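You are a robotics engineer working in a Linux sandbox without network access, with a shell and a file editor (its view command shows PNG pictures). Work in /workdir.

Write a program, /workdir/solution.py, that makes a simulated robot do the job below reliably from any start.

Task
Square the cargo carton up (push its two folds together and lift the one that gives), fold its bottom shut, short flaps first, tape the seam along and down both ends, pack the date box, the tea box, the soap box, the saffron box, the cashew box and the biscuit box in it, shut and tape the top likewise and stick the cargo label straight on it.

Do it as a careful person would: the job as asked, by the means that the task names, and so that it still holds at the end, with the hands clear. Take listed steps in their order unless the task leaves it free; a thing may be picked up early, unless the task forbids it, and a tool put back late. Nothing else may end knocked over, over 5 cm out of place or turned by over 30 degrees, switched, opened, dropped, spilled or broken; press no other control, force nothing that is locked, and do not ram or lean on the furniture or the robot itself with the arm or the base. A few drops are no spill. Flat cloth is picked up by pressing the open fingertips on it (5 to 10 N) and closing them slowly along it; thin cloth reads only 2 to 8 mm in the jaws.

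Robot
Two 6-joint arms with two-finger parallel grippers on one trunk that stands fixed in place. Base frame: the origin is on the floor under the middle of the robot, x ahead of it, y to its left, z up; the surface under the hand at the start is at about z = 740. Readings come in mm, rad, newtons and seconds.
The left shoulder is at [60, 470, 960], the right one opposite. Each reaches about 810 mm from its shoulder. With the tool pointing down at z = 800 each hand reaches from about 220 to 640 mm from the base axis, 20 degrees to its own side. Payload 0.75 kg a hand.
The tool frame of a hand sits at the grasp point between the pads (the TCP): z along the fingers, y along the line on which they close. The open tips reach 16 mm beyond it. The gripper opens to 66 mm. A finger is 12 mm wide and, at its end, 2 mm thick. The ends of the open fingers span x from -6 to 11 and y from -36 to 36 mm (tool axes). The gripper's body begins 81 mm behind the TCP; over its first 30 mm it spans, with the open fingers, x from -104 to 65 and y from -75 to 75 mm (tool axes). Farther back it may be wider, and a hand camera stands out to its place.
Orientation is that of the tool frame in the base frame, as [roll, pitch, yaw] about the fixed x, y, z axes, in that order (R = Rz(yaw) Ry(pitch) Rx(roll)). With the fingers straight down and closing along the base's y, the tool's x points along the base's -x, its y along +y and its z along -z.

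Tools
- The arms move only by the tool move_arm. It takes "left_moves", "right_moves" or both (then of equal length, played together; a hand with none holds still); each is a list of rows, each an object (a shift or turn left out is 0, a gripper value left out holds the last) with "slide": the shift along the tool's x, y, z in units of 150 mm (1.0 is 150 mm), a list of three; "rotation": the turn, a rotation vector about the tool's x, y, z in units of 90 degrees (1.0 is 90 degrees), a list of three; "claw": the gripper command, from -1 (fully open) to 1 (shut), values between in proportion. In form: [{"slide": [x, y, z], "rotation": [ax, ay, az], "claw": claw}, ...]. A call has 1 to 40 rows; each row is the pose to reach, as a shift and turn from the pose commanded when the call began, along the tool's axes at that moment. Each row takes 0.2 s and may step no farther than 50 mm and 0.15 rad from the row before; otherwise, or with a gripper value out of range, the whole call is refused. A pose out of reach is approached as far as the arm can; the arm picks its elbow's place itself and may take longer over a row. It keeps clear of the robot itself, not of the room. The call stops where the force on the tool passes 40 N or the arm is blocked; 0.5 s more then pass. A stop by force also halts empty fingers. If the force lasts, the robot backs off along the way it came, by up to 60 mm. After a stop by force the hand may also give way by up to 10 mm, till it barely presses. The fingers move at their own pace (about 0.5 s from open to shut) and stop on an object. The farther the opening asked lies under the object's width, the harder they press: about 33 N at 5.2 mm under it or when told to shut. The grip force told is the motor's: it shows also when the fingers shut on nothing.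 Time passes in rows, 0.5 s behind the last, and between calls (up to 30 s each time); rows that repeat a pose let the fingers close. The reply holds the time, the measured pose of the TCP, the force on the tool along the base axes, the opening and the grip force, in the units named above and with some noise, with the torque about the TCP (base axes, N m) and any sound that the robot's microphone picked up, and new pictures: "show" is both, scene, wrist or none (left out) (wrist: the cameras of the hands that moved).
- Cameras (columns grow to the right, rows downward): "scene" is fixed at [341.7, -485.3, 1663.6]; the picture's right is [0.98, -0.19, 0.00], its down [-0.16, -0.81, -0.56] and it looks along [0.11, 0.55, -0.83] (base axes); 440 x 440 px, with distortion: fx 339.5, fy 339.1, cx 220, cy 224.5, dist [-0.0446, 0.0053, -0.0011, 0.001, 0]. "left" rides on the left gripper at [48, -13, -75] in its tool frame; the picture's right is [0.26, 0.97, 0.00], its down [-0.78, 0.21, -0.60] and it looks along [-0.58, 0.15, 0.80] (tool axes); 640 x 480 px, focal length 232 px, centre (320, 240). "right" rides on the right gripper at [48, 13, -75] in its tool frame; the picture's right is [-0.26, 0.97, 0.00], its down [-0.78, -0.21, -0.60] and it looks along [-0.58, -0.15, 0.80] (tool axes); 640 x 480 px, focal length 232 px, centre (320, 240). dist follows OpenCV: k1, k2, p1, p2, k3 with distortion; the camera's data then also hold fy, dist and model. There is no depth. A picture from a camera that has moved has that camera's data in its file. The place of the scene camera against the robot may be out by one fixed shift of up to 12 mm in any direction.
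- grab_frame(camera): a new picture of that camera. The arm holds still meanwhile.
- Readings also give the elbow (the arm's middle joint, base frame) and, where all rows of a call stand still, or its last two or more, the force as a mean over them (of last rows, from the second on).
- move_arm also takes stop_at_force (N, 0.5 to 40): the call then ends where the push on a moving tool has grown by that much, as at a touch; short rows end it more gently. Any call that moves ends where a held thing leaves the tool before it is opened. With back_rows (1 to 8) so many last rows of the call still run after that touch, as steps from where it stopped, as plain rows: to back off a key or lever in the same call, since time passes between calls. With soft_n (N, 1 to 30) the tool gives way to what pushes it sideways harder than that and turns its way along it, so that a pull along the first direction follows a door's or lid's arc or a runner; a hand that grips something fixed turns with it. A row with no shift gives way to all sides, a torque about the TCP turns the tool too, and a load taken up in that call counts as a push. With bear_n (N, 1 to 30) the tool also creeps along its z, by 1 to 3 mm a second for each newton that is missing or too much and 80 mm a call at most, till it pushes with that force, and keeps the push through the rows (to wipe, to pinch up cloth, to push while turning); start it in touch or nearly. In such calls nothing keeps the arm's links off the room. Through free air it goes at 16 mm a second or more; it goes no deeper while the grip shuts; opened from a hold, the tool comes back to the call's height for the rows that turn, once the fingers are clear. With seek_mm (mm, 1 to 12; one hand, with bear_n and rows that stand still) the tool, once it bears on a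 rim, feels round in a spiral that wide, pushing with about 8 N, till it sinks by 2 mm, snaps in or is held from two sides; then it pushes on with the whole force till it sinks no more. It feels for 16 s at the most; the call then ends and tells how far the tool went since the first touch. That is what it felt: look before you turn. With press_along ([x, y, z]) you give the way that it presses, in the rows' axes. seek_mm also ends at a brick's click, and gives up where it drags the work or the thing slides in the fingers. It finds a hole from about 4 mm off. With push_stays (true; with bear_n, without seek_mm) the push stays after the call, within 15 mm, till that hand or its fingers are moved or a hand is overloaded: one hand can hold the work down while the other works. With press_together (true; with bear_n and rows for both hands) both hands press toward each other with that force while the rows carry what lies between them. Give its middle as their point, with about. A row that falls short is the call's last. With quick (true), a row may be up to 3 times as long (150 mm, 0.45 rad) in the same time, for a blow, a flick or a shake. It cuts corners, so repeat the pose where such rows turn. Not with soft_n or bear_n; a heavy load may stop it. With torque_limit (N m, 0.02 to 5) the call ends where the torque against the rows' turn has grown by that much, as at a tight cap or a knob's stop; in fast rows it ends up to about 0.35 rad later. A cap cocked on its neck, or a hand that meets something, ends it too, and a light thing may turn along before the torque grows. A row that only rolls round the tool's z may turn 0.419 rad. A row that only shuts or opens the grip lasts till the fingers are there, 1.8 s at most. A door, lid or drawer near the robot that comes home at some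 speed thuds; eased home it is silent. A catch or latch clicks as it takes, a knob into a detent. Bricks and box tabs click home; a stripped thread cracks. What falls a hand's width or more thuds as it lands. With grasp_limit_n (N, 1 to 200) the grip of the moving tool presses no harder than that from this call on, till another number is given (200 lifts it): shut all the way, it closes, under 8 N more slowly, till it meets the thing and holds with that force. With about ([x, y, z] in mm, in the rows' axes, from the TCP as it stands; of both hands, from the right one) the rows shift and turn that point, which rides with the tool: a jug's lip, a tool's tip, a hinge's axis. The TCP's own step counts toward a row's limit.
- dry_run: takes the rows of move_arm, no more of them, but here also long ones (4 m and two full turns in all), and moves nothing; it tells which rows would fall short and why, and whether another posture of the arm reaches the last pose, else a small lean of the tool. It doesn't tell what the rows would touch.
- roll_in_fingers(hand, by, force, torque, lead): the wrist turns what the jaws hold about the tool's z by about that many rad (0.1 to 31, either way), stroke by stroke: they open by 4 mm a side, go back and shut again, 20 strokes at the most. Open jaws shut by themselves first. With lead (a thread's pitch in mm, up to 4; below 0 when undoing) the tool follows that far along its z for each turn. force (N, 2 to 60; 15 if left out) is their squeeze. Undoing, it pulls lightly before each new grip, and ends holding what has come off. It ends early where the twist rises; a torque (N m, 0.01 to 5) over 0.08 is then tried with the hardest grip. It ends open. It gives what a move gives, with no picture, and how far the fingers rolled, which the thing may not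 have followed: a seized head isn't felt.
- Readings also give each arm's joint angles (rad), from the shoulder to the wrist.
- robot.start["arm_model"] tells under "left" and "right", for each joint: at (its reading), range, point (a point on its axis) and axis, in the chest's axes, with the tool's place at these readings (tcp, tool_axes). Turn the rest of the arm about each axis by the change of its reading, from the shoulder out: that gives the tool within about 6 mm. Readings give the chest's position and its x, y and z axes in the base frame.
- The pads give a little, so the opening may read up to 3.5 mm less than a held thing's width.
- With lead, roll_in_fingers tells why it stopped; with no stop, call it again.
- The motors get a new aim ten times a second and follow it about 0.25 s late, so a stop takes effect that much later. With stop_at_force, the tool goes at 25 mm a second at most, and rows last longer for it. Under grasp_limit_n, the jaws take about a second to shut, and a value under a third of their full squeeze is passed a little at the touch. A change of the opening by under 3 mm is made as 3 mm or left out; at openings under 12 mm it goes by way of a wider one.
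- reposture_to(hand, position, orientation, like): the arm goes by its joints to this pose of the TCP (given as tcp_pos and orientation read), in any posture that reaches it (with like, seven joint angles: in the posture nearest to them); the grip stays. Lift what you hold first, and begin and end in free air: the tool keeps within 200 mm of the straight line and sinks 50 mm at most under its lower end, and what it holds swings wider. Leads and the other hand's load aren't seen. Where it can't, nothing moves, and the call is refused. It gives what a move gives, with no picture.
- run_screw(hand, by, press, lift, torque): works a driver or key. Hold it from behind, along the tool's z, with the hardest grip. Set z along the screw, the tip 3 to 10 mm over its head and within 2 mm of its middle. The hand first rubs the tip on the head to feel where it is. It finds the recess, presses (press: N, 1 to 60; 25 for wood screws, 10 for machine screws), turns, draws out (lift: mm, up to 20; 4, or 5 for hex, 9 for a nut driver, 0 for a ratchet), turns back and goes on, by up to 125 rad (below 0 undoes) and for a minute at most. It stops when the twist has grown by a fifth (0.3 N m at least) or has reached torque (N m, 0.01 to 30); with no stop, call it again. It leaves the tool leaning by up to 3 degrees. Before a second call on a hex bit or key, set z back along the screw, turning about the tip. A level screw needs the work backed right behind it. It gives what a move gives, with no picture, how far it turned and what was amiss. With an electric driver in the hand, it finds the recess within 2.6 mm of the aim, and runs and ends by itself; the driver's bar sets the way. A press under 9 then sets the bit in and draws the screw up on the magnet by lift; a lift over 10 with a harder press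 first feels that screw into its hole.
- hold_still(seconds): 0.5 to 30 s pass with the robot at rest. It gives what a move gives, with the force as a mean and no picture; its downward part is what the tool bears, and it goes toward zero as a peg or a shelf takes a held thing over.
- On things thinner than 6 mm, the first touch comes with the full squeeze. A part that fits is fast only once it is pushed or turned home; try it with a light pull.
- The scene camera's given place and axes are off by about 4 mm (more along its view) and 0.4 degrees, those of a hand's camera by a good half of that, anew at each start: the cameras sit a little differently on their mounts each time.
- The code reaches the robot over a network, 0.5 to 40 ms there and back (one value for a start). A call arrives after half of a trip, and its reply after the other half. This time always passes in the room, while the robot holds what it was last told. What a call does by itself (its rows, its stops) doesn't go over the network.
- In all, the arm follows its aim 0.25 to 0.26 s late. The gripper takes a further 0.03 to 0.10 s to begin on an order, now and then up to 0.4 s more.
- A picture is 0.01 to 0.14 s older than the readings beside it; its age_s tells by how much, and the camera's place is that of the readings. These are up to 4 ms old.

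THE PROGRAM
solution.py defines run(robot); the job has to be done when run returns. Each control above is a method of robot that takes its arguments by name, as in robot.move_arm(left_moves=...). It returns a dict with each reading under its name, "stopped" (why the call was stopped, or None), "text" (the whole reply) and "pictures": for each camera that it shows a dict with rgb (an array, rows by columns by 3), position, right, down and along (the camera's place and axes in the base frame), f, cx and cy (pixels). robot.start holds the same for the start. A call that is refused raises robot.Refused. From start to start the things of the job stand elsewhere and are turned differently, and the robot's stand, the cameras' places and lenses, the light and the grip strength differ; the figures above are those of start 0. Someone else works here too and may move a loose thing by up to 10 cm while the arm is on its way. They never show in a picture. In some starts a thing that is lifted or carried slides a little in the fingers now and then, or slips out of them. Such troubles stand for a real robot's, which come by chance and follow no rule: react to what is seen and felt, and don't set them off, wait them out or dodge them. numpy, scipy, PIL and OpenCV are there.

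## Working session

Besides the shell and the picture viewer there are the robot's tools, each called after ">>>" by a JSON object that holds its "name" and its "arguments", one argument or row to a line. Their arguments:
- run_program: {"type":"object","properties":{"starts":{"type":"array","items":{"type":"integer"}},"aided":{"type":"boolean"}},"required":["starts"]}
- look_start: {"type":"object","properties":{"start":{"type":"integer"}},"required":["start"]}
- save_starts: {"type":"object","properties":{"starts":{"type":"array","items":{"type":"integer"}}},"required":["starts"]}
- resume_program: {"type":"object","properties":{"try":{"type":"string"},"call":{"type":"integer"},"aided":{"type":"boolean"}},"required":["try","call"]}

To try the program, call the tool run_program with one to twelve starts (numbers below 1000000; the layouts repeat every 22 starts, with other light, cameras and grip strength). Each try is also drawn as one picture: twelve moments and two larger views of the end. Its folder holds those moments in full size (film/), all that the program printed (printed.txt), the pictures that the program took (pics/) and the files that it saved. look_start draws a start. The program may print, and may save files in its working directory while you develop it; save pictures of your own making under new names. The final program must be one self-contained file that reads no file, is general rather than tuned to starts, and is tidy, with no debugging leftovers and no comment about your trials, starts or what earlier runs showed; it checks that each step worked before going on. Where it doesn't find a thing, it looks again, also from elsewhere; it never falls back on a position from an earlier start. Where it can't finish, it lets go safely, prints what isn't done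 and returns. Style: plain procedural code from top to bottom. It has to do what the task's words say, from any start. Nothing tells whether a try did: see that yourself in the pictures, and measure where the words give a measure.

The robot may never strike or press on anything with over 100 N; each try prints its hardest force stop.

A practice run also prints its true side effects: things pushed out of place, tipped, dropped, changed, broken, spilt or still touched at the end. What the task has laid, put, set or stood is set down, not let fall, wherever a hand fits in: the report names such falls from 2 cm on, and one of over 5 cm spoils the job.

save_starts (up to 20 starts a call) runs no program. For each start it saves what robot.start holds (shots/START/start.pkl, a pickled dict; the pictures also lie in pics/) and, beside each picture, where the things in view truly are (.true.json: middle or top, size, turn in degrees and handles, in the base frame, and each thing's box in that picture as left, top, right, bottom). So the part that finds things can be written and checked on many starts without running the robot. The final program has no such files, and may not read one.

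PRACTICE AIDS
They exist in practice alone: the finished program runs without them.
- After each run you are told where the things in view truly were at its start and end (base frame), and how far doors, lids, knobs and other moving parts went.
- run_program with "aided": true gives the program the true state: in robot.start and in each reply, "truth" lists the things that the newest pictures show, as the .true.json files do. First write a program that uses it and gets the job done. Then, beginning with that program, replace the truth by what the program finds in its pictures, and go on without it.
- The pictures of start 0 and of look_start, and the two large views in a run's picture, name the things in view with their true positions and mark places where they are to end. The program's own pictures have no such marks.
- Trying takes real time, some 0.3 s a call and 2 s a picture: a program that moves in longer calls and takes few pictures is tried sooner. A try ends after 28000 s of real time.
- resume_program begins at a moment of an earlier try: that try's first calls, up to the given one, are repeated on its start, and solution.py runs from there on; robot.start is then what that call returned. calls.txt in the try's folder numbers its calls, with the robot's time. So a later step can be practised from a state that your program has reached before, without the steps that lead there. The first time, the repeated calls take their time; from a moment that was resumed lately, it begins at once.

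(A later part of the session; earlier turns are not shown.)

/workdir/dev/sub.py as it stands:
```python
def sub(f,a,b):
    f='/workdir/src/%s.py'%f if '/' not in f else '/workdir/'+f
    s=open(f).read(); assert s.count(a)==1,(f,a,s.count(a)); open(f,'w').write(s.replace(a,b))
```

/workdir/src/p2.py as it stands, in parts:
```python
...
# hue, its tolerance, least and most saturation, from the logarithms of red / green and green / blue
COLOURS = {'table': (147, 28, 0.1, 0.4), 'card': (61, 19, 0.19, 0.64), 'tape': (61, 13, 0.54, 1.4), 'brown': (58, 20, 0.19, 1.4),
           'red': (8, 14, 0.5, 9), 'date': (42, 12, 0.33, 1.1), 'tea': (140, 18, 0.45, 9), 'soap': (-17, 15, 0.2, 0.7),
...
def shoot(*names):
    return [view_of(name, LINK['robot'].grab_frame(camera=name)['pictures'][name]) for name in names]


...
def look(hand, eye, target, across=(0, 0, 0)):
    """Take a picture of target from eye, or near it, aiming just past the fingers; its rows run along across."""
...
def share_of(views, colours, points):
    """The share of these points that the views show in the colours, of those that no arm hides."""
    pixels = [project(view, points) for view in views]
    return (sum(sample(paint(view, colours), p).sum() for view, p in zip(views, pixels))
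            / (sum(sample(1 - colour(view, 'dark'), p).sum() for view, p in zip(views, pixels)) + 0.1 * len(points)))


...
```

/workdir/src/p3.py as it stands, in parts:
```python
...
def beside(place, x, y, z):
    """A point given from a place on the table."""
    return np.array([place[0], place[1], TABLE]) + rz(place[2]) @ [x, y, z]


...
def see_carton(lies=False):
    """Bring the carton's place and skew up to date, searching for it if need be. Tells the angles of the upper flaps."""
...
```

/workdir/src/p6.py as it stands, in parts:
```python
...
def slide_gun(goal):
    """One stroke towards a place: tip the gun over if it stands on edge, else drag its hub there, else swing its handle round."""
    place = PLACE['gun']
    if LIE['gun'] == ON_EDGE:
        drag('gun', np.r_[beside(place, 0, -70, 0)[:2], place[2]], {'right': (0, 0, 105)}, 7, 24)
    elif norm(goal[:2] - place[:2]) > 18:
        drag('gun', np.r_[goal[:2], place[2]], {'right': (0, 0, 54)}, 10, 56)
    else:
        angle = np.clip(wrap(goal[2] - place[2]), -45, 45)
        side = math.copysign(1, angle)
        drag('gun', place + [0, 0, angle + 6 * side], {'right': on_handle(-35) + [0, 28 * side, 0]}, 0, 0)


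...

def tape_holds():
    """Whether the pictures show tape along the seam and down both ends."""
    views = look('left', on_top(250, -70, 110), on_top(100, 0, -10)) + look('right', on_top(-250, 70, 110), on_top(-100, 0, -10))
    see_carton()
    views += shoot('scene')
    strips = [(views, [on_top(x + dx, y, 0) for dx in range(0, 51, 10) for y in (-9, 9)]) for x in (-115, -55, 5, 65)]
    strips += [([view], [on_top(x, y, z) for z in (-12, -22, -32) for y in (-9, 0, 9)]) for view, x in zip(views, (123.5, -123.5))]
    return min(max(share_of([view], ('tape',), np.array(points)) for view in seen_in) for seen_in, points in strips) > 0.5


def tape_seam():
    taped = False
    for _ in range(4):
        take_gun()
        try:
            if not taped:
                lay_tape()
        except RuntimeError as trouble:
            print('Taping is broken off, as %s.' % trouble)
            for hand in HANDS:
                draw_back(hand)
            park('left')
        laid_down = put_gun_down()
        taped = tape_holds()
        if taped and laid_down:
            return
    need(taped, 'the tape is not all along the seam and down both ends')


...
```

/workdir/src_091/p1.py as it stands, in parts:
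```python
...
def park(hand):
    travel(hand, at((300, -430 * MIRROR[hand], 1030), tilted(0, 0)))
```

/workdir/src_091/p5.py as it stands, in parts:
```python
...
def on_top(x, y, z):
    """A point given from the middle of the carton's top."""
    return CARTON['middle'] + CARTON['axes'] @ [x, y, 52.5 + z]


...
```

View /workdir/v.png

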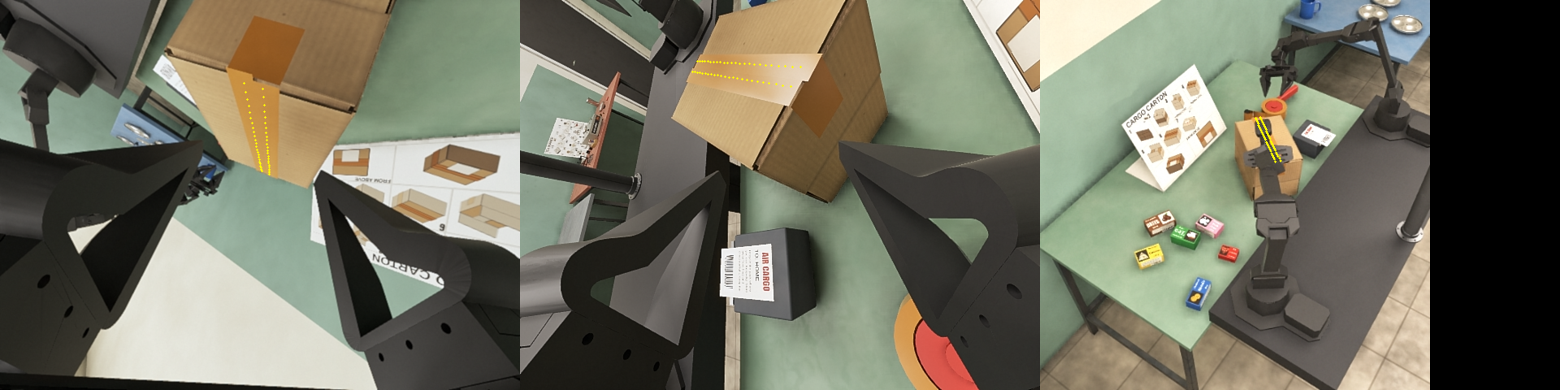

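```bash
cd /workdir; cat dev/sub.py; cat > /tmp/e.py <<'E'
exec(open('/workdir/dev/sub.py').read())
sub('p2',"'tape': (61, 13, 0.54, 1.4)","'tape': (61, 19, 0.54, 1.4)")
s=open('/workdir/src/p6.py').read()
a=s.index('def tape_holds'); b=s.index('def tape_seam')
s=s[:a]+'''def tape_holds():
    """Whether the pictures show tape along the seam and down both ends; as it may glare, it gets a second look from elsewhere."""
    near, far, above = [], [], []
    for y, z in ((70, 110), (10, 180)):
        near += look('left', on_top(250, -y, z), on_top(100, 0, -10))
        far += look('right', on_top(-250, y, z), on_top(-100, 0, -10))
        see_carton()
        park('left')
        above += shoot('scene')
        strips = [(near + far + above, [on_top(x + dx, y, 0) for dx in range(0, 51, 10) for y in (-9, 9)]) for x in (-115, -55, 5, 65)]
        strips += [(views, [on_top(x, y, z) for z in (-12, -22, -32) for y in (-9, 0, 9)]) for views, x in ((near, 123.5), (far, -123.5))]
        if all(any(share_of([view], ('tape',), np.array(points)) > 0.5 for view in views) for views, points in strips):
            return True
    return False


'''+s[b:]
s=s.replace("np.r_[beside(place, 0, -70, 0)[:2], place[2]], {'right': (0, 0, 105)}, 7, 24)","np.r_[beside(place, 0, -105, 0)[:2], place[2]], {'right': (0, 55, 90)}, 0, 0)")
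open('/workdir/src/p6.py','w').write(s)
E
python3 /tmp/e.py; sed -n 1,498p src/p1.py
```

```text
def sub(f,a,b):
    f='/workdir/src/%s.py'%f if '/' not in f else '/workdir/'+f
    s=open(f).read(); assert s.count(a)==1,(f,a,s.count(a)); open(f,'w').write(s.replace(a,b))
"""Sets up, packs, tapes and labels the cargo carton.

Lengths are in mm, angles in degrees, forces in N, all in the base frame unless said otherwise.
A pose is (point, axes, push): where the tool is to be and the force that it is to exert there.
A block is (middle, axes, half sizes); every thing is modelled as a list of blocks.
The carton's frame has x along the seam and z towards the flaps that are being worked on.
Its sides are numbered 0 (end at +x), 1 (long, at +y), 2 (end at -x) and 3 (long, at -y).
"""
import math

import cv2
import numpy as np
from scipy.optimize import least_squares
from scipy.spatial.transform import Rotation

HANDS = ('left', 'right')
TABLE = 740.0
UP = np.array([0.0, 0.0, 1.0])
NO_PUSH = np.zeros(3)

LINK = {}      # the robot and its last reply
ARM = {}       # for each hand: what it was told, where it is meant to be, what it carries
CAL = {'left': np.zeros(12), 'right': np.zeros(12), 'scene': np.zeros(6)}  # joint and camera offsets
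CAST = {'left': (0, 0), 'right': (0, 0), 'scene': (0, 0)}                  # colour cast of each camera
ROOM = {}      # the blocks that the arms keep clear of, by name
PLACE = {}     # x, y and heading of the loose things
LIE = {}       # for a thing that does not lie flat, the number of the way that it lies
CARTON = {}    # middle, axes, skew and flap angles of the carton
GUN = {}       # roller and axes of the tape gun in the right tool's frame


# ---------------------------------------------------------------- geometry

def sin(angle):
    return math.sin(math.radians(angle))


def cos(angle):
    return math.cos(math.radians(angle))


def atan2(y, x):
    return math.degrees(math.atan2(y, x))


def wrap(angle, period=360):
    return (angle + period / 2) % period - period / 2


def norm(v):
    return float(np.linalg.norm(v))


def unit(v):
    return np.asarray(v, float) / norm(v)


def rx(a):
    return np.array([[1, 0, 0], [0, cos(a), -sin(a)], [0, sin(a), cos(a)]])


def ry(a):
    return np.array([[cos(a), 0, sin(a)], [0, 1, 0], [-sin(a), 0, cos(a)]])


def rz(a):
    return np.array([[cos(a), -sin(a), 0], [sin(a), cos(a), 0], [0, 0, 1]])


def turn(vector):
    return Rotation.from_rotvec(np.radians(vector)).as_matrix()


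def turn_of(axes):
    return np.degrees(Rotation.from_matrix(axes).as_rotvec())


def heading(axes):
    return atan2(axes[1, 0], axes[0, 0])


def frame(z, x):
    """Axes with this z, and with x as near to the given one as can be."""
    z = unit(z)
    x = unit(x - z * np.dot(x, z))
    return np.column_stack([x, np.cross(z, x), z])


def tilted(azimuth, tilt, roll=0.0):
    """A tool that points down and by tilt towards the azimuth."""
    return rz(azimuth) @ ry(180 - tilt) @ rz(roll)


def at(point, axes, spot=(0, 0, 0), push=NO_PUSH):
    """The pose that puts a spot of the tool on a point."""
    return np.asarray(point, float) - axes @ np.asarray(spot, float), axes, np.asarray(push, float)


def moved(pose, shift):
    return pose[0] + shift, pose[1], NO_PUSH


def between(a, b, share):
    axes = a[1] @ turn(turn_of(a[1].T @ b[1]) * share)
    return a[0] + (b[0] - a[0]) * share, axes, a[2] + (b[2] - a[2]) * share


def steps_between(a, b, step, swing):
    return max(1, math.ceil(max(norm(b[0] - a[0]) / step, norm(turn_of(a[1].T @ b[1])) / swing, norm(b[2] - a[2]) / 2)))


def block(middle, axes, half):
    return np.asarray(middle, float), axes, np.asarray(half, float)


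def placed(blocks, place):
    """Blocks given round a point of the table, put at (x, y, heading)."""
    axes = rz(place[2])
    return [(axes @ c + [place[0], place[1], TABLE], axes @ R, half) for c, R, half in blocks]


def distances(points, blocks):
    """How far each point is from the nearest block; below zero inside."""
    c, R, half = (np.array(x) for x in zip(*blocks))
    d = np.abs(np.einsum('nbi,bij->nbj', points[:, None] - c, R)) - half
    return (np.linalg.norm(np.maximum(d, 0), axis=2) + np.minimum(d.max(2), 0)).min(1)


def need(condition, trouble):
    if not condition:
        raise RuntimeError(trouble)


def cheapest(places, near, cost, scale):
    """The place for which its cost and its distance from near, counted in scales, are least together."""
    best = (np.inf, near)
    for place in sorted(places, key=lambda place: norm(place - near)):
        if norm(place - near) / scale < best[0]:
            best = min(best, (cost(place) + norm(place - near) / scale, place), key=lambda x: x[0])
    return best[1]


# ---------------------------------------------------------------- the arms' kinematics

MIRROR = {'left': -1.0, 'right': 1.0}
SHOULDER = {'left': np.array([60.0, 470, 960]), 'right': np.array([60.0, -470, 960])}
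UPPER_ARM, FOREARM, HAND = np.array([59.55, 0, 300]), 300.0, 199.7
EASY_REACH = 593.0   # from shoulder to wrist
TIP = (2, 0, 16)
LIMITS = np.array([[-174, 174], [-103, 69], [12, 177], [-174, 174], [-104, 125], [-174, 174]])
JOINT_COST = np.array([1.5, 1.5, 1.2, 0.5, 0.7, 0.3])


def chain(hand, q):
    """Elbow, wrist, tool point and tool axes."""
    s = MIRROR[hand]
    elbow = SHOULDER[hand] + rz(s * q[0]) @ ry(q[1]) @ UPPER_ARM
    fore = rz(s * q[0]) @ ry(q[1] + q[2])
    wrist = elbow + fore[:, 2] * FOREARM
    axes = fore @ rz(s * q[3]) @ ry(q[4]) @ rz(s * q[5])
    return elbow, wrist, wrist + axes[:, 2] * HAND, axes


def forward(hand, q):
    return chain(hand, q)[2:] + (NO_PUSH,)


def eased(hand, pose):
    """The pose, leaned a little about the hand's working point if the arm would have to stretch for it."""
    pivot, wrist = pose[0] + pose[1] @ ARM[hand]['pivot'], pose[0] - pose[1][:, 2] * HAND
    excess = norm(wrist - SHOULDER[hand]) - EASY_REACH
    if excess <= 0:
        return pose
    axis = np.cross(unit(wrist - SHOULDER[hand]), wrist - pivot)
    change = turn(unit(axis) * min(math.degrees(0.88 * excess / norm(axis)), 10))
    return pivot + change @ (pose[0] - pivot), change @ pose[1], pose[2]


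def postures(hand, pose):
    """All joint angles that reach a pose."""
    s, upper, pose = MIRROR[hand], norm(UPPER_ARM), eased(hand, pose)
    w = pose[0] - pose[1][:, 2] * HAND - SHOULDER[hand]
    c = (w @ w - upper ** 2 - FOREARM ** 2) / (2 * upper * FOREARM)
    if abs(c) > 1:
        return []
    bend, crank = math.degrees(math.acos(c)), atan2(UPPER_ARM[0], UPPER_ARM[2])
    q0 = s * atan2(w[1], w[0])
    q1 = atan2(math.hypot(w[0], w[1]), w[2]) - atan2(FOREARM * sin(bend), upper + FOREARM * c) - crank
    q2 = bend + crank
    M = (rz(s * q0) @ ry(q1 + q2)).T @ pose[1]
    both = [np.array([q0, q1, q2, s * atan2(f * M[1, 2], f * M[0, 2]), f * atan2(math.hypot(M[0, 2], M[1, 2]), M[2, 2]),
                      s * atan2(f * M[2, 1], -f * M[2, 0])]) for f in (1, -1)]
    return [q for q in both if np.all(q >= LIMITS[:, 0]) and np.all(q <= LIMITS[:, 1])]


def follow(hand, q, poses):
    """The joint angles along the poses, going on from q; None if the arm cannot follow."""
    run = []
    for pose in poses:
        options = [pose[3]] if len(pose) > 3 else postures(hand, pose)
        options = [o for o in options if np.abs(o - q).max() < 80]
        if not options:
            return None
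        q = min(options, key=lambda o: np.abs(o - q).sum())
        run.append(q)
    return np.array(run)


def strain(run):
    """How far a run of joint angles gets into the straight wrist, the straight elbow or the joints' ends."""
    near_end = np.maximum(LIMITS[:, 0] + 10 - run, run - LIMITS[:, 1] + 10).max()
    return max(0, near_end) + max(0, 16 - np.abs(run[:, 4]).min()) + max(0, 28 - run[:, 2].min())


def best_run(hand, poses):
    """Cost and joint angles of the easiest way to follow the poses."""
    best = (np.inf, None)
    for q in postures(hand, poses[0]):
        run = follow(hand, q, poses)
        if run is not None:
            now = ARM[hand]['q']
            cost = np.abs(q - now) @ JOINT_COST / 60 + (q[4] * now[4] < 0) + 2 * strain(run)
            best = min(best, (cost, run), key=lambda x: x[0])
    return best


def jacobian(hand, q):
    s = MIRROR[hand]
    elbow, wrist, point, axes = chain(hand, q)
    waist = rz(s * q[0])
    fore = waist @ ry(q[1] + q[2])
    ways = [s * UP, waist[:, 1], waist[:, 1], s * fore[:, 2], (fore @ rz(s * q[3]))[:, 1], s * axes[:, 2]]
    pivots = [SHOULDER[hand], SHOULDER[hand], elbow, wrist, wrist, wrist]
    return np.column_stack([np.r_[np.cross(a, point - o) / 1000, a] for a, o in zip(ways, pivots)])


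def corrected(hand, q, point, axes, offsets):
    """Where something on the hand truly is, given where the motors put it and the joints' offsets."""
    read, true = forward(hand, q), forward(hand, q + offsets[:6])
    change = true[1] @ read[1].T
    return true[0] + change @ (point - read[0]), change @ axes


# ---------------------------------------------------------------- moving the soft arms

STIFFNESS = np.radians([90, 250, 220, 70, 70, 30])          # N m per degree
SAG = np.array([0, 0.117, 0.127, 0.57, 0.32, 0.3])          # degrees per N m of the arm's own weight
RUB = np.array([0.28, 0.12, 0.13, 0.11, 0.145, 0.28])       # degrees lost to friction
RUB_LOADED = np.array([0.03, 0.062, 0.068, 0.14, 0.05, 0])  # more of that per N m


def joints(hand):
    return np.degrees(np.delete(np.array(LINK['reply'][hand + '_joint angles'], float), 2))


def read_pose(hand):
    reply = LINK['reply']
    return at(reply[hand + '_tcp_pos'], Rotation.from_euler('xyz', reply[hand + '_orientation']).as_matrix())


def pose_of(hand):
    return at(*corrected(hand, joints(hand), *read_pose(hand)[:2], CAL[hand]))


def aim_of(hand):
    return ARM[hand]['aim']


def missed(hand):
    return norm(pose_of(hand)[0] - aim_of(hand)[0])


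def gap_of(hand):
    return LINK['reply'][hand + '_finger_gap']


def own_weight(hand, q, J):
    elbow, wrist, point, axes = chain(hand, q)
    torque = np.zeros(6)
    for where, mass, n in ((elbow, 0.92, 2), (wrist, 0.84, 3), (wrist + axes @ [-7, 0, 100], 0.9, 6)):
        weight = -9.81 * mass * UP
        torque[:n] += (J.T @ np.r_[weight, np.cross((where - point) / 1000, weight)])[:n]
    return torque


def resync(hand):
    """Go on from where the hand is, and tell the commanded pose from the load on its motors."""
    q, reply = joints(hand), LINK['reply']
    J = jacobian(hand, q)
    give = SAG * own_weight(hand, q, J) + J.T @ np.r_[reply[hand + '_wrist_force'], reply[hand + '_moment']] / STIFFNESS
    ARM[hand].update(sent=at(*corrected(hand, q, *read_pose(hand)[:2], -give)), aim=pose_of(hand), q=q + CAL[hand][:6], asked=q - give,
                     way=np.zeros(6), lost=True, anchored=False)


def motor_pose(hand, q, pose):
    """The command that gets the tool to a pose in spite of offsets, sag, load and friction."""
    arm, J = ARM[hand], jacobian(hand, q)
    lift = arm['weight'] * UP
    effort = J.T @ np.r_[pose[2] + lift, np.cross(pose[1] @ arm['lever'] / 1000, lift)]
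    weight = own_weight(hand, q, J)
    asked = q - CAL[hand][:6] + effort / STIFFNESS - SAG * weight
    arm.update(way=np.clip(arm['way'] + (asked - arm['asked']) / 0.17, -1, 1), asked=asked, q=q, aim=pose[:3])
    return forward(hand, asked + arm['way'] * (RUB + RUB_LOADED * np.abs(weight - 0.7 * effort)))


def anchor(hand):
    """After a move through free air, put the miss down to the commanded pose."""
    arm = ARM[hand]
    if arm['anchored']:
        return
    gain = 1.0 if arm['lost'] else 0.65
    read, meant = read_pose(hand), forward(hand, arm['q'] - CAL[hand][:6])
    arm.update(sent=at(arm['sent'][0] + gain * (read[0] - meant[0]), turn(gain * turn_of(read[1] @ meant[1].T)) @ arm['sent'][1]),
               asked=arm['asked'] + gain * (joints(hand) + CAL[hand][:6] - arm['q']), lost=False, anchored=True)


def row_for(hand, pose, gap):
    point, axes = ARM[hand]['sent'][:2]
    row = {'slide': list(axes.T @ (pose[0] - point) / 150), 'rotation': list(turn_of(axes.T @ pose[1]) / 90)}
    if gap is not None:
        row['claw'] = float(np.clip(1 - gap / 33, -1, 1))
    return row


def play(paths, gaps=None, free=False, **options):
    """Send the hands along equally long lists of poses. Returns False if the robot cut the move short."""
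    count = len(next(iter(paths.values())))
    gaps = {hand: gap if isinstance(gap, list) else [gap] * count for hand, gap in {**dict.fromkeys(paths), **(gaps or {})}.items()}
    runs = {hand: follow(hand, ARM[hand]['q'], path) for hand, path in paths.items()}
    need(all(run is not None for run in runs.values()), 'a pose is out of reach')
    rows, last = [], {hand: ARM[hand]['sent'] for hand in paths}
    for i in range(count):
        goal = {hand: motor_pose(hand, runs[hand][i], paths[hand][i]) for hand in paths}
        n = max(steps_between(last[hand], goal[hand], 49, 8.4) for hand in paths)
        rows += [(i, {hand: between(last[hand], goal[hand], (k + 1) / n) for hand in paths}) for k in range(n)]
        last = goal
    for first in range(0, len(rows), 40):
        part = rows[first:first + 40]
        moves = {hand + '_moves': [row_for(hand, row[hand], gaps[hand][i]) for i, row in part] for hand in paths}
        reply = LINK['reply'] = LINK['robot'].move_arm(**moves, **options)
        for hand in paths:
            ARM[hand].update(sent=part[-1][1][hand], anchored=False)
        if reply['stopped'] or 'out of reach' in reply['text']:
            for hand in HANDS:
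                if hand in paths:
                    resync(hand)
                elif reply['stopped']:
                    ARM[hand]['sent'] = read_pose(hand)
            if 'left the tool' not in (reply['stopped'] or '') or any(len(ARM[hand]['held']) for hand in paths):
                return False
            i = part[int(reply['stopped'].split('row ')[1].split()[0]) - 1][0]
            return play({hand: paths[hand][i:] for hand in paths}, {hand: gaps[hand][i:] for hand in paths}, free, **options)
    if free:
        for hand in paths:
            anchor(hand)
    return True


def glide_both(stations, gaps=None, step=12, free=False):
    """Move in straight lines; the hands pass each station, a dict of poses, together."""
    now = {hand: aim_of(hand) for hand in stations[0]}
    paths = {hand: [] for hand in now}
    for station in stations:
        n = max(steps_between(now[hand], station[hand], step, 5.7) for hand in now)
        for hand in now:
            paths[hand] += [between(now[hand], station[hand], (k + 1) / n) for k in range(n)]
        now = station
    return play(paths, gaps, free)


def glide(hand, *poses, gap=None, step=12, free=False):
    return glide_both([{hand: pose} for pose in poses], {hand: gap}, step, free)


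def grip(hand, gap, **options):
    return play({hand: [aim_of(hand)] * 4}, {hand: gap}, **options)


def wait(seconds):
    LINK['reply'] = LINK['robot'].hold_still(seconds=seconds)


def settle(*hands):
    """Trim out what is left of the miss of hands that are in free air."""
    for _ in range(2):
        off = [hand for hand in hands if norm(pose_of(hand)[0] - aim_of(hand)[0]) > 2
               or norm(turn_of(pose_of(hand)[1].T @ aim_of(hand)[1])) > 0.6]
        if not off:
            return
        for hand in off:
            anchor(hand)
        play({hand: [aim_of(hand)] for hand in off}, free=True)


def carry(hand, balls=(), weight=0.0, lever=(0, 0, 0), pivot=TIP):
    """Note what a hand holds: balls (x, y, z, radius) round it, its weight and its working point, in the tool's frame."""
    ARM[hand].update(held=np.array(balls, float).reshape(-1, 4), weight=weight, lever=np.array(lever, float), pivot=pivot)


# ---------------------------------------------------------------- routes clear of the room

GRIPPER = [(0, y, -95, 23) for y in (-58, -29, 0, 29, 58)] + [(-68, 0, -102, 26), (-95, 0, -108, 28), (0, 0, -130, 34),
                                                              (0, 0, -165, 34), (0, 0, -200, 36)]
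FINGER = [(2, 1, 11, 6), (2, 3, -4, 9), (1, 5, -22, 13), (8, 9, -44, 14), (-7, 9, -44, 14), (13, 12, -66, 16), (-13, 12, -66, 16)]
BEAM = [block((-15, 0, 808), np.eye(3), (200, 700, 25))] + [block(SHOULDER[hand] - 70 * UP, np.eye(3), (60, 60, 70)) for hand in HANDS]


def balls_of(hand, q, gap):
    """Middles and radii of balls that cover the forearm, the hand and what it holds."""
    elbow, wrist, point, axes = chain(hand, q)
    fingers = [(x, s * (gap / 2 + y), z, r) for s in (-1, 1) for x, y, z, r in FINGER]
    tool = np.vstack([GRIPPER, (52, 13 * MIRROR[hand], -84, 21), fingers, ARM[hand]['held']])
    forearm = elbow + np.outer(np.linspace(0, 0.88, 8), wrist - elbow)
    return np.vstack([point + tool[:, :3] @ axes.T, forearm]), np.r_[tool[:, 3], np.full(8, 38.0)]


def room_for(hand, q, gap, without=()):
    """The least distance from the arm to the room, its own stand and (unless left out) the other arm."""
    middles, radii = balls_of(hand, q, gap)
    blocks = BEAM + [b for name, thing in ROOM.items() if name not in without for b in thing]
    least = (distances(middles, blocks) - radii).min()
    other = HANDS[hand == 'left']
    if other not in without:
        others, sizes = balls_of(other, ARM[other]['q'], gap_of(other))
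        least = min(least, (np.linalg.norm(middles[:, None] - others, axis=2) - radii[:, None] - sizes).min() - 10)
    return least


def joint_line(hand, q0, q1):
    """Poses along a straight line in the joints; the wrist is turned before or after it passes straight."""
    stops = [q0, q1]
    b0, b1 = q0[4] - CAL[hand][4], q1[4] - CAL[hand][4]
    if b0 * b1 < 0:
        a, b = (q0 + (q1 - q0) * np.clip((b0 - np.sign(b0) * e) / (b0 - b1), 0, 1) for e in (10, -10))
        before, after = max(abs(b0) - 10, 1e-6), max(abs(b1) - 10, 1e-6)
        a[[3, 5]] = b[[3, 5]] = (q0 + (q1 - q0) * before / (before + after))[[3, 5]]
        straight, e = (a + b) / 2, np.sign(b0) * 3.5 * np.eye(6)[4]
        straight[4] = CAL[hand][4]
        stops = [q0, a, straight + e, straight - e, b, q1]
    path = []
    for a, b in zip(stops, stops[1:]):
        poses = [forward(hand, q) for q in np.linspace(a, b, 7)]
        length = max(max(norm(v[0] - u[0]) / 32, norm(turn_of(u[1].T @ v[1])) / 6.3) for u, v in zip(poses, poses[1:]))
        n = max(1, math.ceil(max(6 * length, np.abs(b - a).max() / 11)))
        path += [forward(hand, q) + (q,) for q in np.linspace(a, b, n + 1)[1:]]
    return path


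def route(hand, goal, gap):
    """A short path to the joint angles that keeps 30 mm from everything, or as much as its ends allow."""
    start, dice = ARM[hand]['q'], np.random.default_rng(0)
    ends = [(q, room_for(hand, q, gap) - 3) for q in (start, goal)]
    best = (np.inf, None, 0)
    for attempt in range(400):
        spread = min(0.15 + attempt / 150, 1.0)
        shares = ((0.5,), (0.15, 0.85), (0.1,), (0.9,))[attempt % 4] if attempt else ()
        vias = [start + (goal - start) * f + spread * dice.normal([0, -23, 0, 0, 0, 0], [23, 17, 23, 34, 29, 29]) for f in shares]
        if vias and strain(np.array(vias)) > 0:
            continue
        stops = [start] + vias + [goal]
        path = [pose for a, b in zip(stops, stops[1:]) for pose in joint_line(hand, a, b)]
        short = 0
        for pose in path:
            wanted = min([30] + [room + 0.9 * np.abs(pose[3] - q) @ JOINT_COST for q, room in ends])
            short = max(short, wanted - room_for(hand, pose[3], gap))
            if 10 * short + len(path) >= best[0]:
                break
        else:
            best = (10 * short + len(path), path, short)
        if best[2] == 0 and (attempt == 0 or attempt > 30):
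            break
    need(best[2] < 28, 'the %s arm has no free way' % hand)
    return best[1]


def travel(hand, *poses, gap=None):
    """Go through free air to the first pose, in a posture from which the others can be followed."""
    run = best_run(hand, poses)[1]
    need(run is not None, 'a pose is out of the %s arm\'s reach' % hand)
    for _ in range(3):
        if play({hand: route(hand, run[0], max(gap or 0, gap_of(hand)))}, {hand: gap}, free=True):
            return True
        if 'left the tool' in (LINK['reply']['stopped'] or ''):
            return False
    need(norm(pose_of(hand)[0] - poses[0][0]) < 25, 'the %s arm is held up' % hand)
    return True


def draw_back(hand):
    """Lift a hand off whatever it touches."""
    resync(hand)
    glide(hand, moved(aim_of(hand), 70 * UP - 20 * aim_of(hand)[1][:, 2]))


def park(hand):
    travel(hand, at((300, -430 * MIRROR[hand], 1030), tilted(0, 0)))
```

```bash
cd /workdir; cat /tmp/plan.py; dev/b.sh "SHOW={}" dev/x2.py /tmp/plan.py; python3 dev/dr.py 0,3,7 2>&1 | grep -c FAIL; sed -n 70,211p src/p4.py; cat src/p5.py
```

```text
PLAN=lambda d:{'lay_tape':[1]}; STOP='flip'
0
    cost += lack_of_room('left', [left_fold(place, 3, 0), left_fold(place, -15, 52, tilt=50)], 0, ('carton', 'table')) + lack_of_room('right', arc, 0, ('carton', 'table'))
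    return cost + lack_of_room('left', [pinch(*lying(*middle, 0), back) for back in (60, 0)], 36, ('carton',), 16)


def make_room():
    """Slide the flat carton to where both folds can be got at and it can be opened past square."""
    for _ in range(3):
        start = PLACE['carton']
        places = [start] + [np.array([x, y, a], float) for x in range(420, 541, 20) for y in range(50, 171, 20) for a in (-12, 0, 12)]
        costs = [squaring_cost(place) + norm(place - start) / 40 for place in places]
        goal = places[int(np.argmin(costs))]
        if costs[0] < min(costs) + 3 or norm(goal - start) < 8:
            return
        drag('carton', goal, {'left': (0, 60, 9), 'right': (0, -210, 13)}, 6)


def table_under(hand, pose):
    """Press on the table at a pose and tell by how much the hand's height reads too high there."""
    glide(hand, moved(pose, 8 * UP), step=10, free=True)
    glide(hand, pose, pose[:2] + (-5 * UP,), step=3)
    return pose_of(hand)[0][2] - pose[0][2]


def open_tube(higher):
    """Push the folds together till the right one gives, lift it and fold the carton over past square."""
    place, start = PLACE['carton'], max(2, 90 - CARTON['skew'])
    flat = start < 8
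    arc = [right_fold(place, a) for a in np.linspace(start, 88, 5)] + [right_fold(in_the_middle(place), a) for a in (88, 113, 138)]
    travel('left', left_fold(place, 3, 50), left_fold(place, 3, 0), left_fold(in_the_middle(place), 0, 52, tilt=50), gap=0)
    travel('right', right_fold(place, start, -22, 50), *arc, gap=0)
    see_carton(lies=True)
    if norm(PLACE['carton'] - place) > 8:
        return
    place = PLACE['carton']
    low = table_under('left', left_fold(place, 3, 0))
    high = higher + (table_under('right', right_fold(place, 0, -16, -1.5)) if flat else 0)
    glide('right', right_fold(place, start, -16, high + 4 * flat), step=4)
    glide('right', right_fold(place, start, -10, high), step=3, free=True)
    place = np.r_[beside(place, 0, 4, 0)[:2], place[2]]

    def squeeze(angle, force):
        way = unit([0, 240 + 170 * cos(angle), -170 * sin(angle)])
        return {'left': left_fold(place, -1, low, -force * way - 3 * UP),
                'right': right_fold(place, angle, -2, high * max(0, 1 - angle / 30), force * way)}

    def prop(angle, down):
        return {'left': left_fold(place, -2 - 52 * cos(angle) / sin(angle), 52, (0, -3, 0), 50),
                'right': right_fold(place, angle, -2, push=(0, 3, -down))}

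    ramp_up = ((2, 0), (2, 6), (2, 14), (8, 18), (14, 18), (20, 15), (30, 12), (45, 8), (60, 6), (68, 5))
    glide_both([squeeze(start, 0)] + [squeeze(angle, force) for angle, force in ramp_up if angle >= start] + [prop(74, 3), prop(84, 3)], step=5)
    place = in_the_middle(place)
    glide_both([prop(84, 3), prop(96, 8)], step=8)
    glide_both([{'left': left_fold(place, 40, 70, tilt=50), 'right': right_fold(place, 100, push=-8 * UP)}], step=6)
    glide('left', left_fold(place, 90, 150), left_fold(place, 205, 200), step=20, free=True)
    glide('right', *[right_fold(place, angle, push=-np.interp(angle, [100, 125], [8, 3]) * UP) for angle in range(102, 139, 6)], step=6)
    wait(6)
    glide('right', *[right_fold(place, angle, z=(138 - angle) / 4) for angle in range(130, 79, -10)], step=8)
    glide('right', right_fold(place, 80, -50, 70), step=20, free=True)
    PLACE['carton'] = place
    note_carton(skew=5)
    see_carton(lies=True)


def square():
    make_room()
    note_carton(**dict(zip(('middle', 'axes', 'skew'), lying(*PLACE['carton'], FLAT_SKEW))), upper=(0,) * 4, lower=(0,) * 4)
    for higher in (0, 0, 2, -2, 4):
        open_tube(higher)
        if abs(CARTON['skew']) < 15:
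            return
    need(False, 'the carton does not stay open')


def find_fallen_carton():
    """See whether the carton has come to lie or to stand, and where."""
    park('left')
    views = shoot('scene') + look('left', CARTON['middle'] + [-80, 180, 330], CARTON['middle'])
    on_side = find(views, flat_blocks(5), ('brown',), 0.14, card_in_room, range(-80, 81, 5))
    on_flaps = find(views, carton_blocks((ON_FLAPS - TABLE) * UP, np.eye(3), 5), ('brown',), 0.14, card_in_room, range(55, 235, 5))
    place = PLACE['carton'] = max(on_side, on_flaps, key=lambda x: x[0])[1]
    note_carton(middle=np.r_[place[:2], ON_FLAPS], axes=rz(place[2]), skew=5)
    see_carton(lies=on_side[0] > on_flaps[0])


def carry_by_flap(goal, lift):
    """Take the open carton by a flap and stand it at goal with its bottom up."""
    skew = CARTON['skew']
    start, end = at(CARTON['middle'], CARTON['axes']), at(np.r_[goal[:2], ON_FLAPS], rz(goal[2]))
    way = [between(moved(start, lift * UP), moved(end, min(lift, 55) * UP), k / 8) for k in range(9)]
    poses = [pinch(*pose[:2], skew) for pose in [start] + way + [end]]
    hover = pinch(*start[:2], skew, 60)
    travel('left', hover, *poses, gap=36)
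    see_carton(lies=start[1][2, 2] < 0.5)
    if norm(CARTON['middle'] - start[0]) > 15:
        return
    poses[0] = pinch(CARTON['middle'], CARTON['axes'], CARTON['skew'])
    settle('left')
    glide('left', poses[0])
    grip('left', 0)
    if gap_of('left') < 0.4:
        grip('left', 36)
        glide('left', hover)
        return
    ARM['left']['taken'] = poses[0]
    carry('left', [(0, 0, 0, 1)], 1.3, (0, -87, 112))
    held = glide('left', *poses[1:-1], step=10) and glide('left', moved(poses[-1], 10 * UP), step=8)
    carry('left')
    if held:
        glide('left', moved(poses[-1], -2 * UP), step=4)
    grip('left', 36)
    glide('left', moved(aim_of('left'), -60 * aim_of('left')[1][:, 2]), free=True)
    note_carton(middle=end[0], axes=end[1])
    if held:
        see_carton()
    else:
        find_fallen_carton()


def off_from(goal):
    """How far the carton is from a place; a degree counts as 3 mm."""
    return norm(np.r_[CARTON['middle'][:2] - goal[:2], 3 * wrap(heading(CARTON['axes']) - goal[2])])


def free_place(x, y, angle):
    """The place near x, y at which the standing carton keeps clear of the other things."""
    places = [np.array([x + dx, y + dy, angle], float) for dx in (0, -10, 10, 20) for dy in range(-40, 61, 10)]
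    return min(places, key=lambda place: norm(place - [x, y, angle]) / 4
               + crowding(carton_blocks(np.r_[place[:2], ON_FLAPS], rz(angle), 0), 22))


def stand_up():
    goal = free_place(*WORK_PLACE)
    park('right')
    for _ in range(5):
        stands = CARTON['axes'][2, 2] > 0.5
        if stands and off_from(goal) < 16:
            return
        carry_by_flap(goal, 15 if stands else 90)
    need(False, 'the carton does not stand where it can be worked on')


# ---------------------------------------------------------------- folding the flaps

DOWN = np.diag([1.0, -1, -1])


def on_top(x, y, z):
    """A point given from the middle of the carton's top."""
    return CARTON['middle'] + CARTON['axes'] @ [x, y, 52.5 + z]


def lean(a, b, roll=0):
    """A tool whose back leans by a towards the carton's +x and by b towards its +y."""
    return CARTON['axes'] @ rx(-b) @ ry(a) @ DOWN @ rz(roll)


def on_flap(k, angle, radius, along, off, skew=0):
    """A point on the outside of a flap, and the way that the flap faces."""
    wall, out, _, height = side_of(skew, k)
    way, face = cos(angle) * UP - sin(angle) * out, sin(angle) * UP + cos(angle) * out
    point = wall + height * UP + radius * way + (1.75 + off) * face + along * np.array([k % 2, 1 - k % 2, 0])
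    return CARTON['middle'] + CARTON['axes'] @ point, CARTON['axes'] @ face


def short_flap_pose(hand, angle, gap, force=0, off=0):
    """A finger's pad on the hand's short flap; as the flaps go down they pull the carton square."""
    skew = CARTON['skew'] * np.interp(angle, [4, 28], [1, 0])
    if hand == 'left':
        point, face = on_flap(0, angle, np.interp(angle, [50, 90], [60, 54]), np.interp(angle, [30, 70], [0, 10]), off, skew)
        axes = lean(np.interp(angle, [0, 70], [30, 45]), np.interp(angle, [20, 60], [-10, 2]), np.interp(angle, [40, 95], [90, 10]))
    else:
        point, face = on_flap(2, angle, np.interp(angle, [50, 90], [60, 44]), np.interp(angle, [20, 60], [0, -8]), off, skew)
        axes = lean(np.interp(angle, [0, 50, 90], [-20, -30, -40]), np.interp(angle, [0, 50, 90], [20, 15, 20]), np.interp(angle, [35, 85], [-90, 0]))
    return at(point, rz(-skew) @ axes, (2, -gap / 2, 16), -force * face)


def straddle(x, y, z, angle, gap, down=0, side=0):
    """The left hand astride long flap 3, its inner fingertip on the short flap."""
    return at(on_top(x, y, z), lean(42, angle, 180), (2, gap / 2, 16), CARTON['axes'] @ [0, side, -down])


def long_flap_pose(hand, angle, force=0, off=0, side=0):
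    if hand == 'left':
        point, face = on_flap(3, angle, np.interp(angle, [0, 30, 90], [66, 62, 58]), 75, off)
        return at(point, lean(15, -32), TIP, -force * face)
    point, face = on_flap(1, angle, np.interp(angle, [0, 30, 50, 90], [62, 48, 45, 52]), 85, off)
    return at(point, lean(-22, np.interp(angle, [0, 90], [34, 30])), (2, 34, 16), side * CARTON['axes'][:, 1] - force * face)


def fold_short_flaps():
    """Both hands fold the short flaps and go on holding them."""
    def astride(start, lift):
        return {hand: moved(short_flap_pose(hand, start[hand], 36, off=15), lift * UP) for hand in HANDS}

    start = dict.fromkeys(HANDS, 0)
    for hand in HANDS:
        travel(hand, astride(start, 42)[hand], *[short_flap_pose(hand, angle, 36) for angle in range(0, 101, 20)], gap=36)
    for attempt in range(4):
        need(attempt < 3, 'the fingers do not get astride the short flaps')
        seen = see_carton()
        start = dict(zip(HANDS, seen[::2] * min(attempt, 1)))
        glide_both([astride(start, 36)], free=True)
        glide_both([astride(start, 0)])
        if max(missed(hand) for hand in HANDS) < 11:
            break
        glide_both([astride(start, 42)])
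    settle(*HANDS)
    glide_both([{hand: short_flap_pose(hand, 0, 36, off=3) for hand in HANDS}], step=8)
    angles = [*range(0, 15, 2), *range(16, 31, 3), *range(32, 101, 4)]
    gaps = [np.interp(a, [45, 85], [36, 0]) for a in angles]
    done = play({hand: [short_flap_pose(hand, a, gap, min(a / 2, 8)) for a, gap in zip(angles, gaps)] for hand in HANDS}, dict.fromkeys(HANDS, gaps))
    need(done and max(missed(hand) for hand in HANDS) < 25, 'the short flaps do not go down')
    note_carton(skew=0, upper=(95, 0, 95, 0))


def trap_short_flaps():
    """The left hand lets its short flap up, pushes it down again astride a long flap and leans that over both."""
    glide('left', moved(aim_of('left'), 25 * UP), at(on_top(115, 0, 100), aim_of('left')[1]), gap=44, free=True)
    note_carton(upper=(50, 0, 95, 0))
    travel('left', straddle(140, -64, 75, 0, 44), straddle(88, -68, -10, 0, 44), straddle(88, -80, -7, 48, 10))
    see_carton()
    glide('left', straddle(135, -64, 70, 0, 44), free=True)
    done = glide('left', straddle(96, -64, 40, 0, 44), straddle(90, -66, 15, 0, 44, 8), straddle(88, -68, -10, 0, 44, 10), step=6)
    angles = range(0, 49, 4)
    gaps = [np.interp(a, [0, 20, 48], [36, 20, 10]) for a in angles]
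    path = [straddle(88, np.interp(a, [0, 20], [-71, -80]), np.interp(a, [20, 48], [-10, -7]), a, gap, 11) for a, gap in zip(angles, gaps)]
    need(done and play({'left': path}, {'left': gaps}) and missed('left') < 25, 'the first long flap does not go over the short ones')
    note_carton(upper=(90, 0, 90, 42))


def fold_second_long_flap():
    """The right hand folds long flap 1, pushing against the left one, and ends with a finger on it and one on its wall."""
    axes = aim_of('right')[1]
    glide('right', moved(aim_of('right'), CARTON['axes'] @ [0, 10, 15]), at(on_top(-75, 30, 70), axes), at(on_top(-45, 70, 125), lean(-12, 25)), step=15)
    angles = range(0, 91, 3)
    forces, gaps = np.interp(angles, [0, 14, 78, 90], [0, 10, 12, 22]), list(np.interp(angles, [40, 70], [10, 16]))
    for _ in range(3):
        glide('right', moved(long_flap_pose('right', 0, off=15), 55 * UP), step=15, free=True)
        see_carton()
        glide('right', long_flap_pose('right', 0, off=15), gap=66, free=True)
        held = [straddle(88, -80, -7, np.interp(a, [36, 60], [48, 22]), gap, np.interp(a, [50, 80], [11, 3]), force * cos(a))
                for a, force, gap in zip(angles, forces, gaps)]
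        glide_both([{'left': held[0], 'right': long_flap_pose('right', 0, off=3)}], {'left': 10})
        pressing = [long_flap_pose('right', a, force) for a, force in zip(angles, forces)]
        if play({'left': held, 'right': pressing}, {'left': gaps}) and missed('right') < 20:
            return
        glide('right', moved(pose_of('right'), CARTON['axes'] @ [0, 25, 40]))
        note_carton(upper=(90, 30, 90, 20))
    need(False, 'the second long flap does not go down')


def fold_first_long_flap():
    """The left hand folds long flap 3; both creases are pressed, and spring back half way over the short flaps."""
    hold = aim_of('left')
    glide('left', *[moved(hold, -back * hold[1][:, 2] - side * CARTON['axes'][:, 1]) for back, side in ((12, 3), (50, 4), (100, 4))], gap=34, step=10)
    note_carton(upper=(90, 90, 90, 22))
    travel('left', long_flap_pose('left', 22, off=20), long_flap_pose('left', 90), gap=0)
    see_carton()
    glide('left', long_flap_pose('left', 22, off=3))
    angles = range(22, 91, 4)
    forces = np.interp(angles, [22, 34, 78, 90], [0, 9, 10, 16])
    done = play({'left': [long_flap_pose('left', a, force) for a, force in zip(angles, forces)],
                 'right': [long_flap_pose('right', 90, 22, side=-force * cos(a)) for a, force in zip(angles, forces)]})
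    need(done and missed('left') < 25, 'the first long flap does not go down')
    wait(15)
    glide_both([{hand: long_flap_pose(hand, *where) for hand in HANDS} for where in ((85, 3), (70, 3), (55, 3), (45, 0, 40))], step=10)
    note_carton(upper=(88, 53, 88, 53))


def shut_flaps():
    fold_short_flaps()
    trap_short_flaps()
    fold_second_long_flap()
    fold_first_long_flap()
    need(min(see_carton()[1::2]) > 35, 'the long flaps do not stay folded')
```

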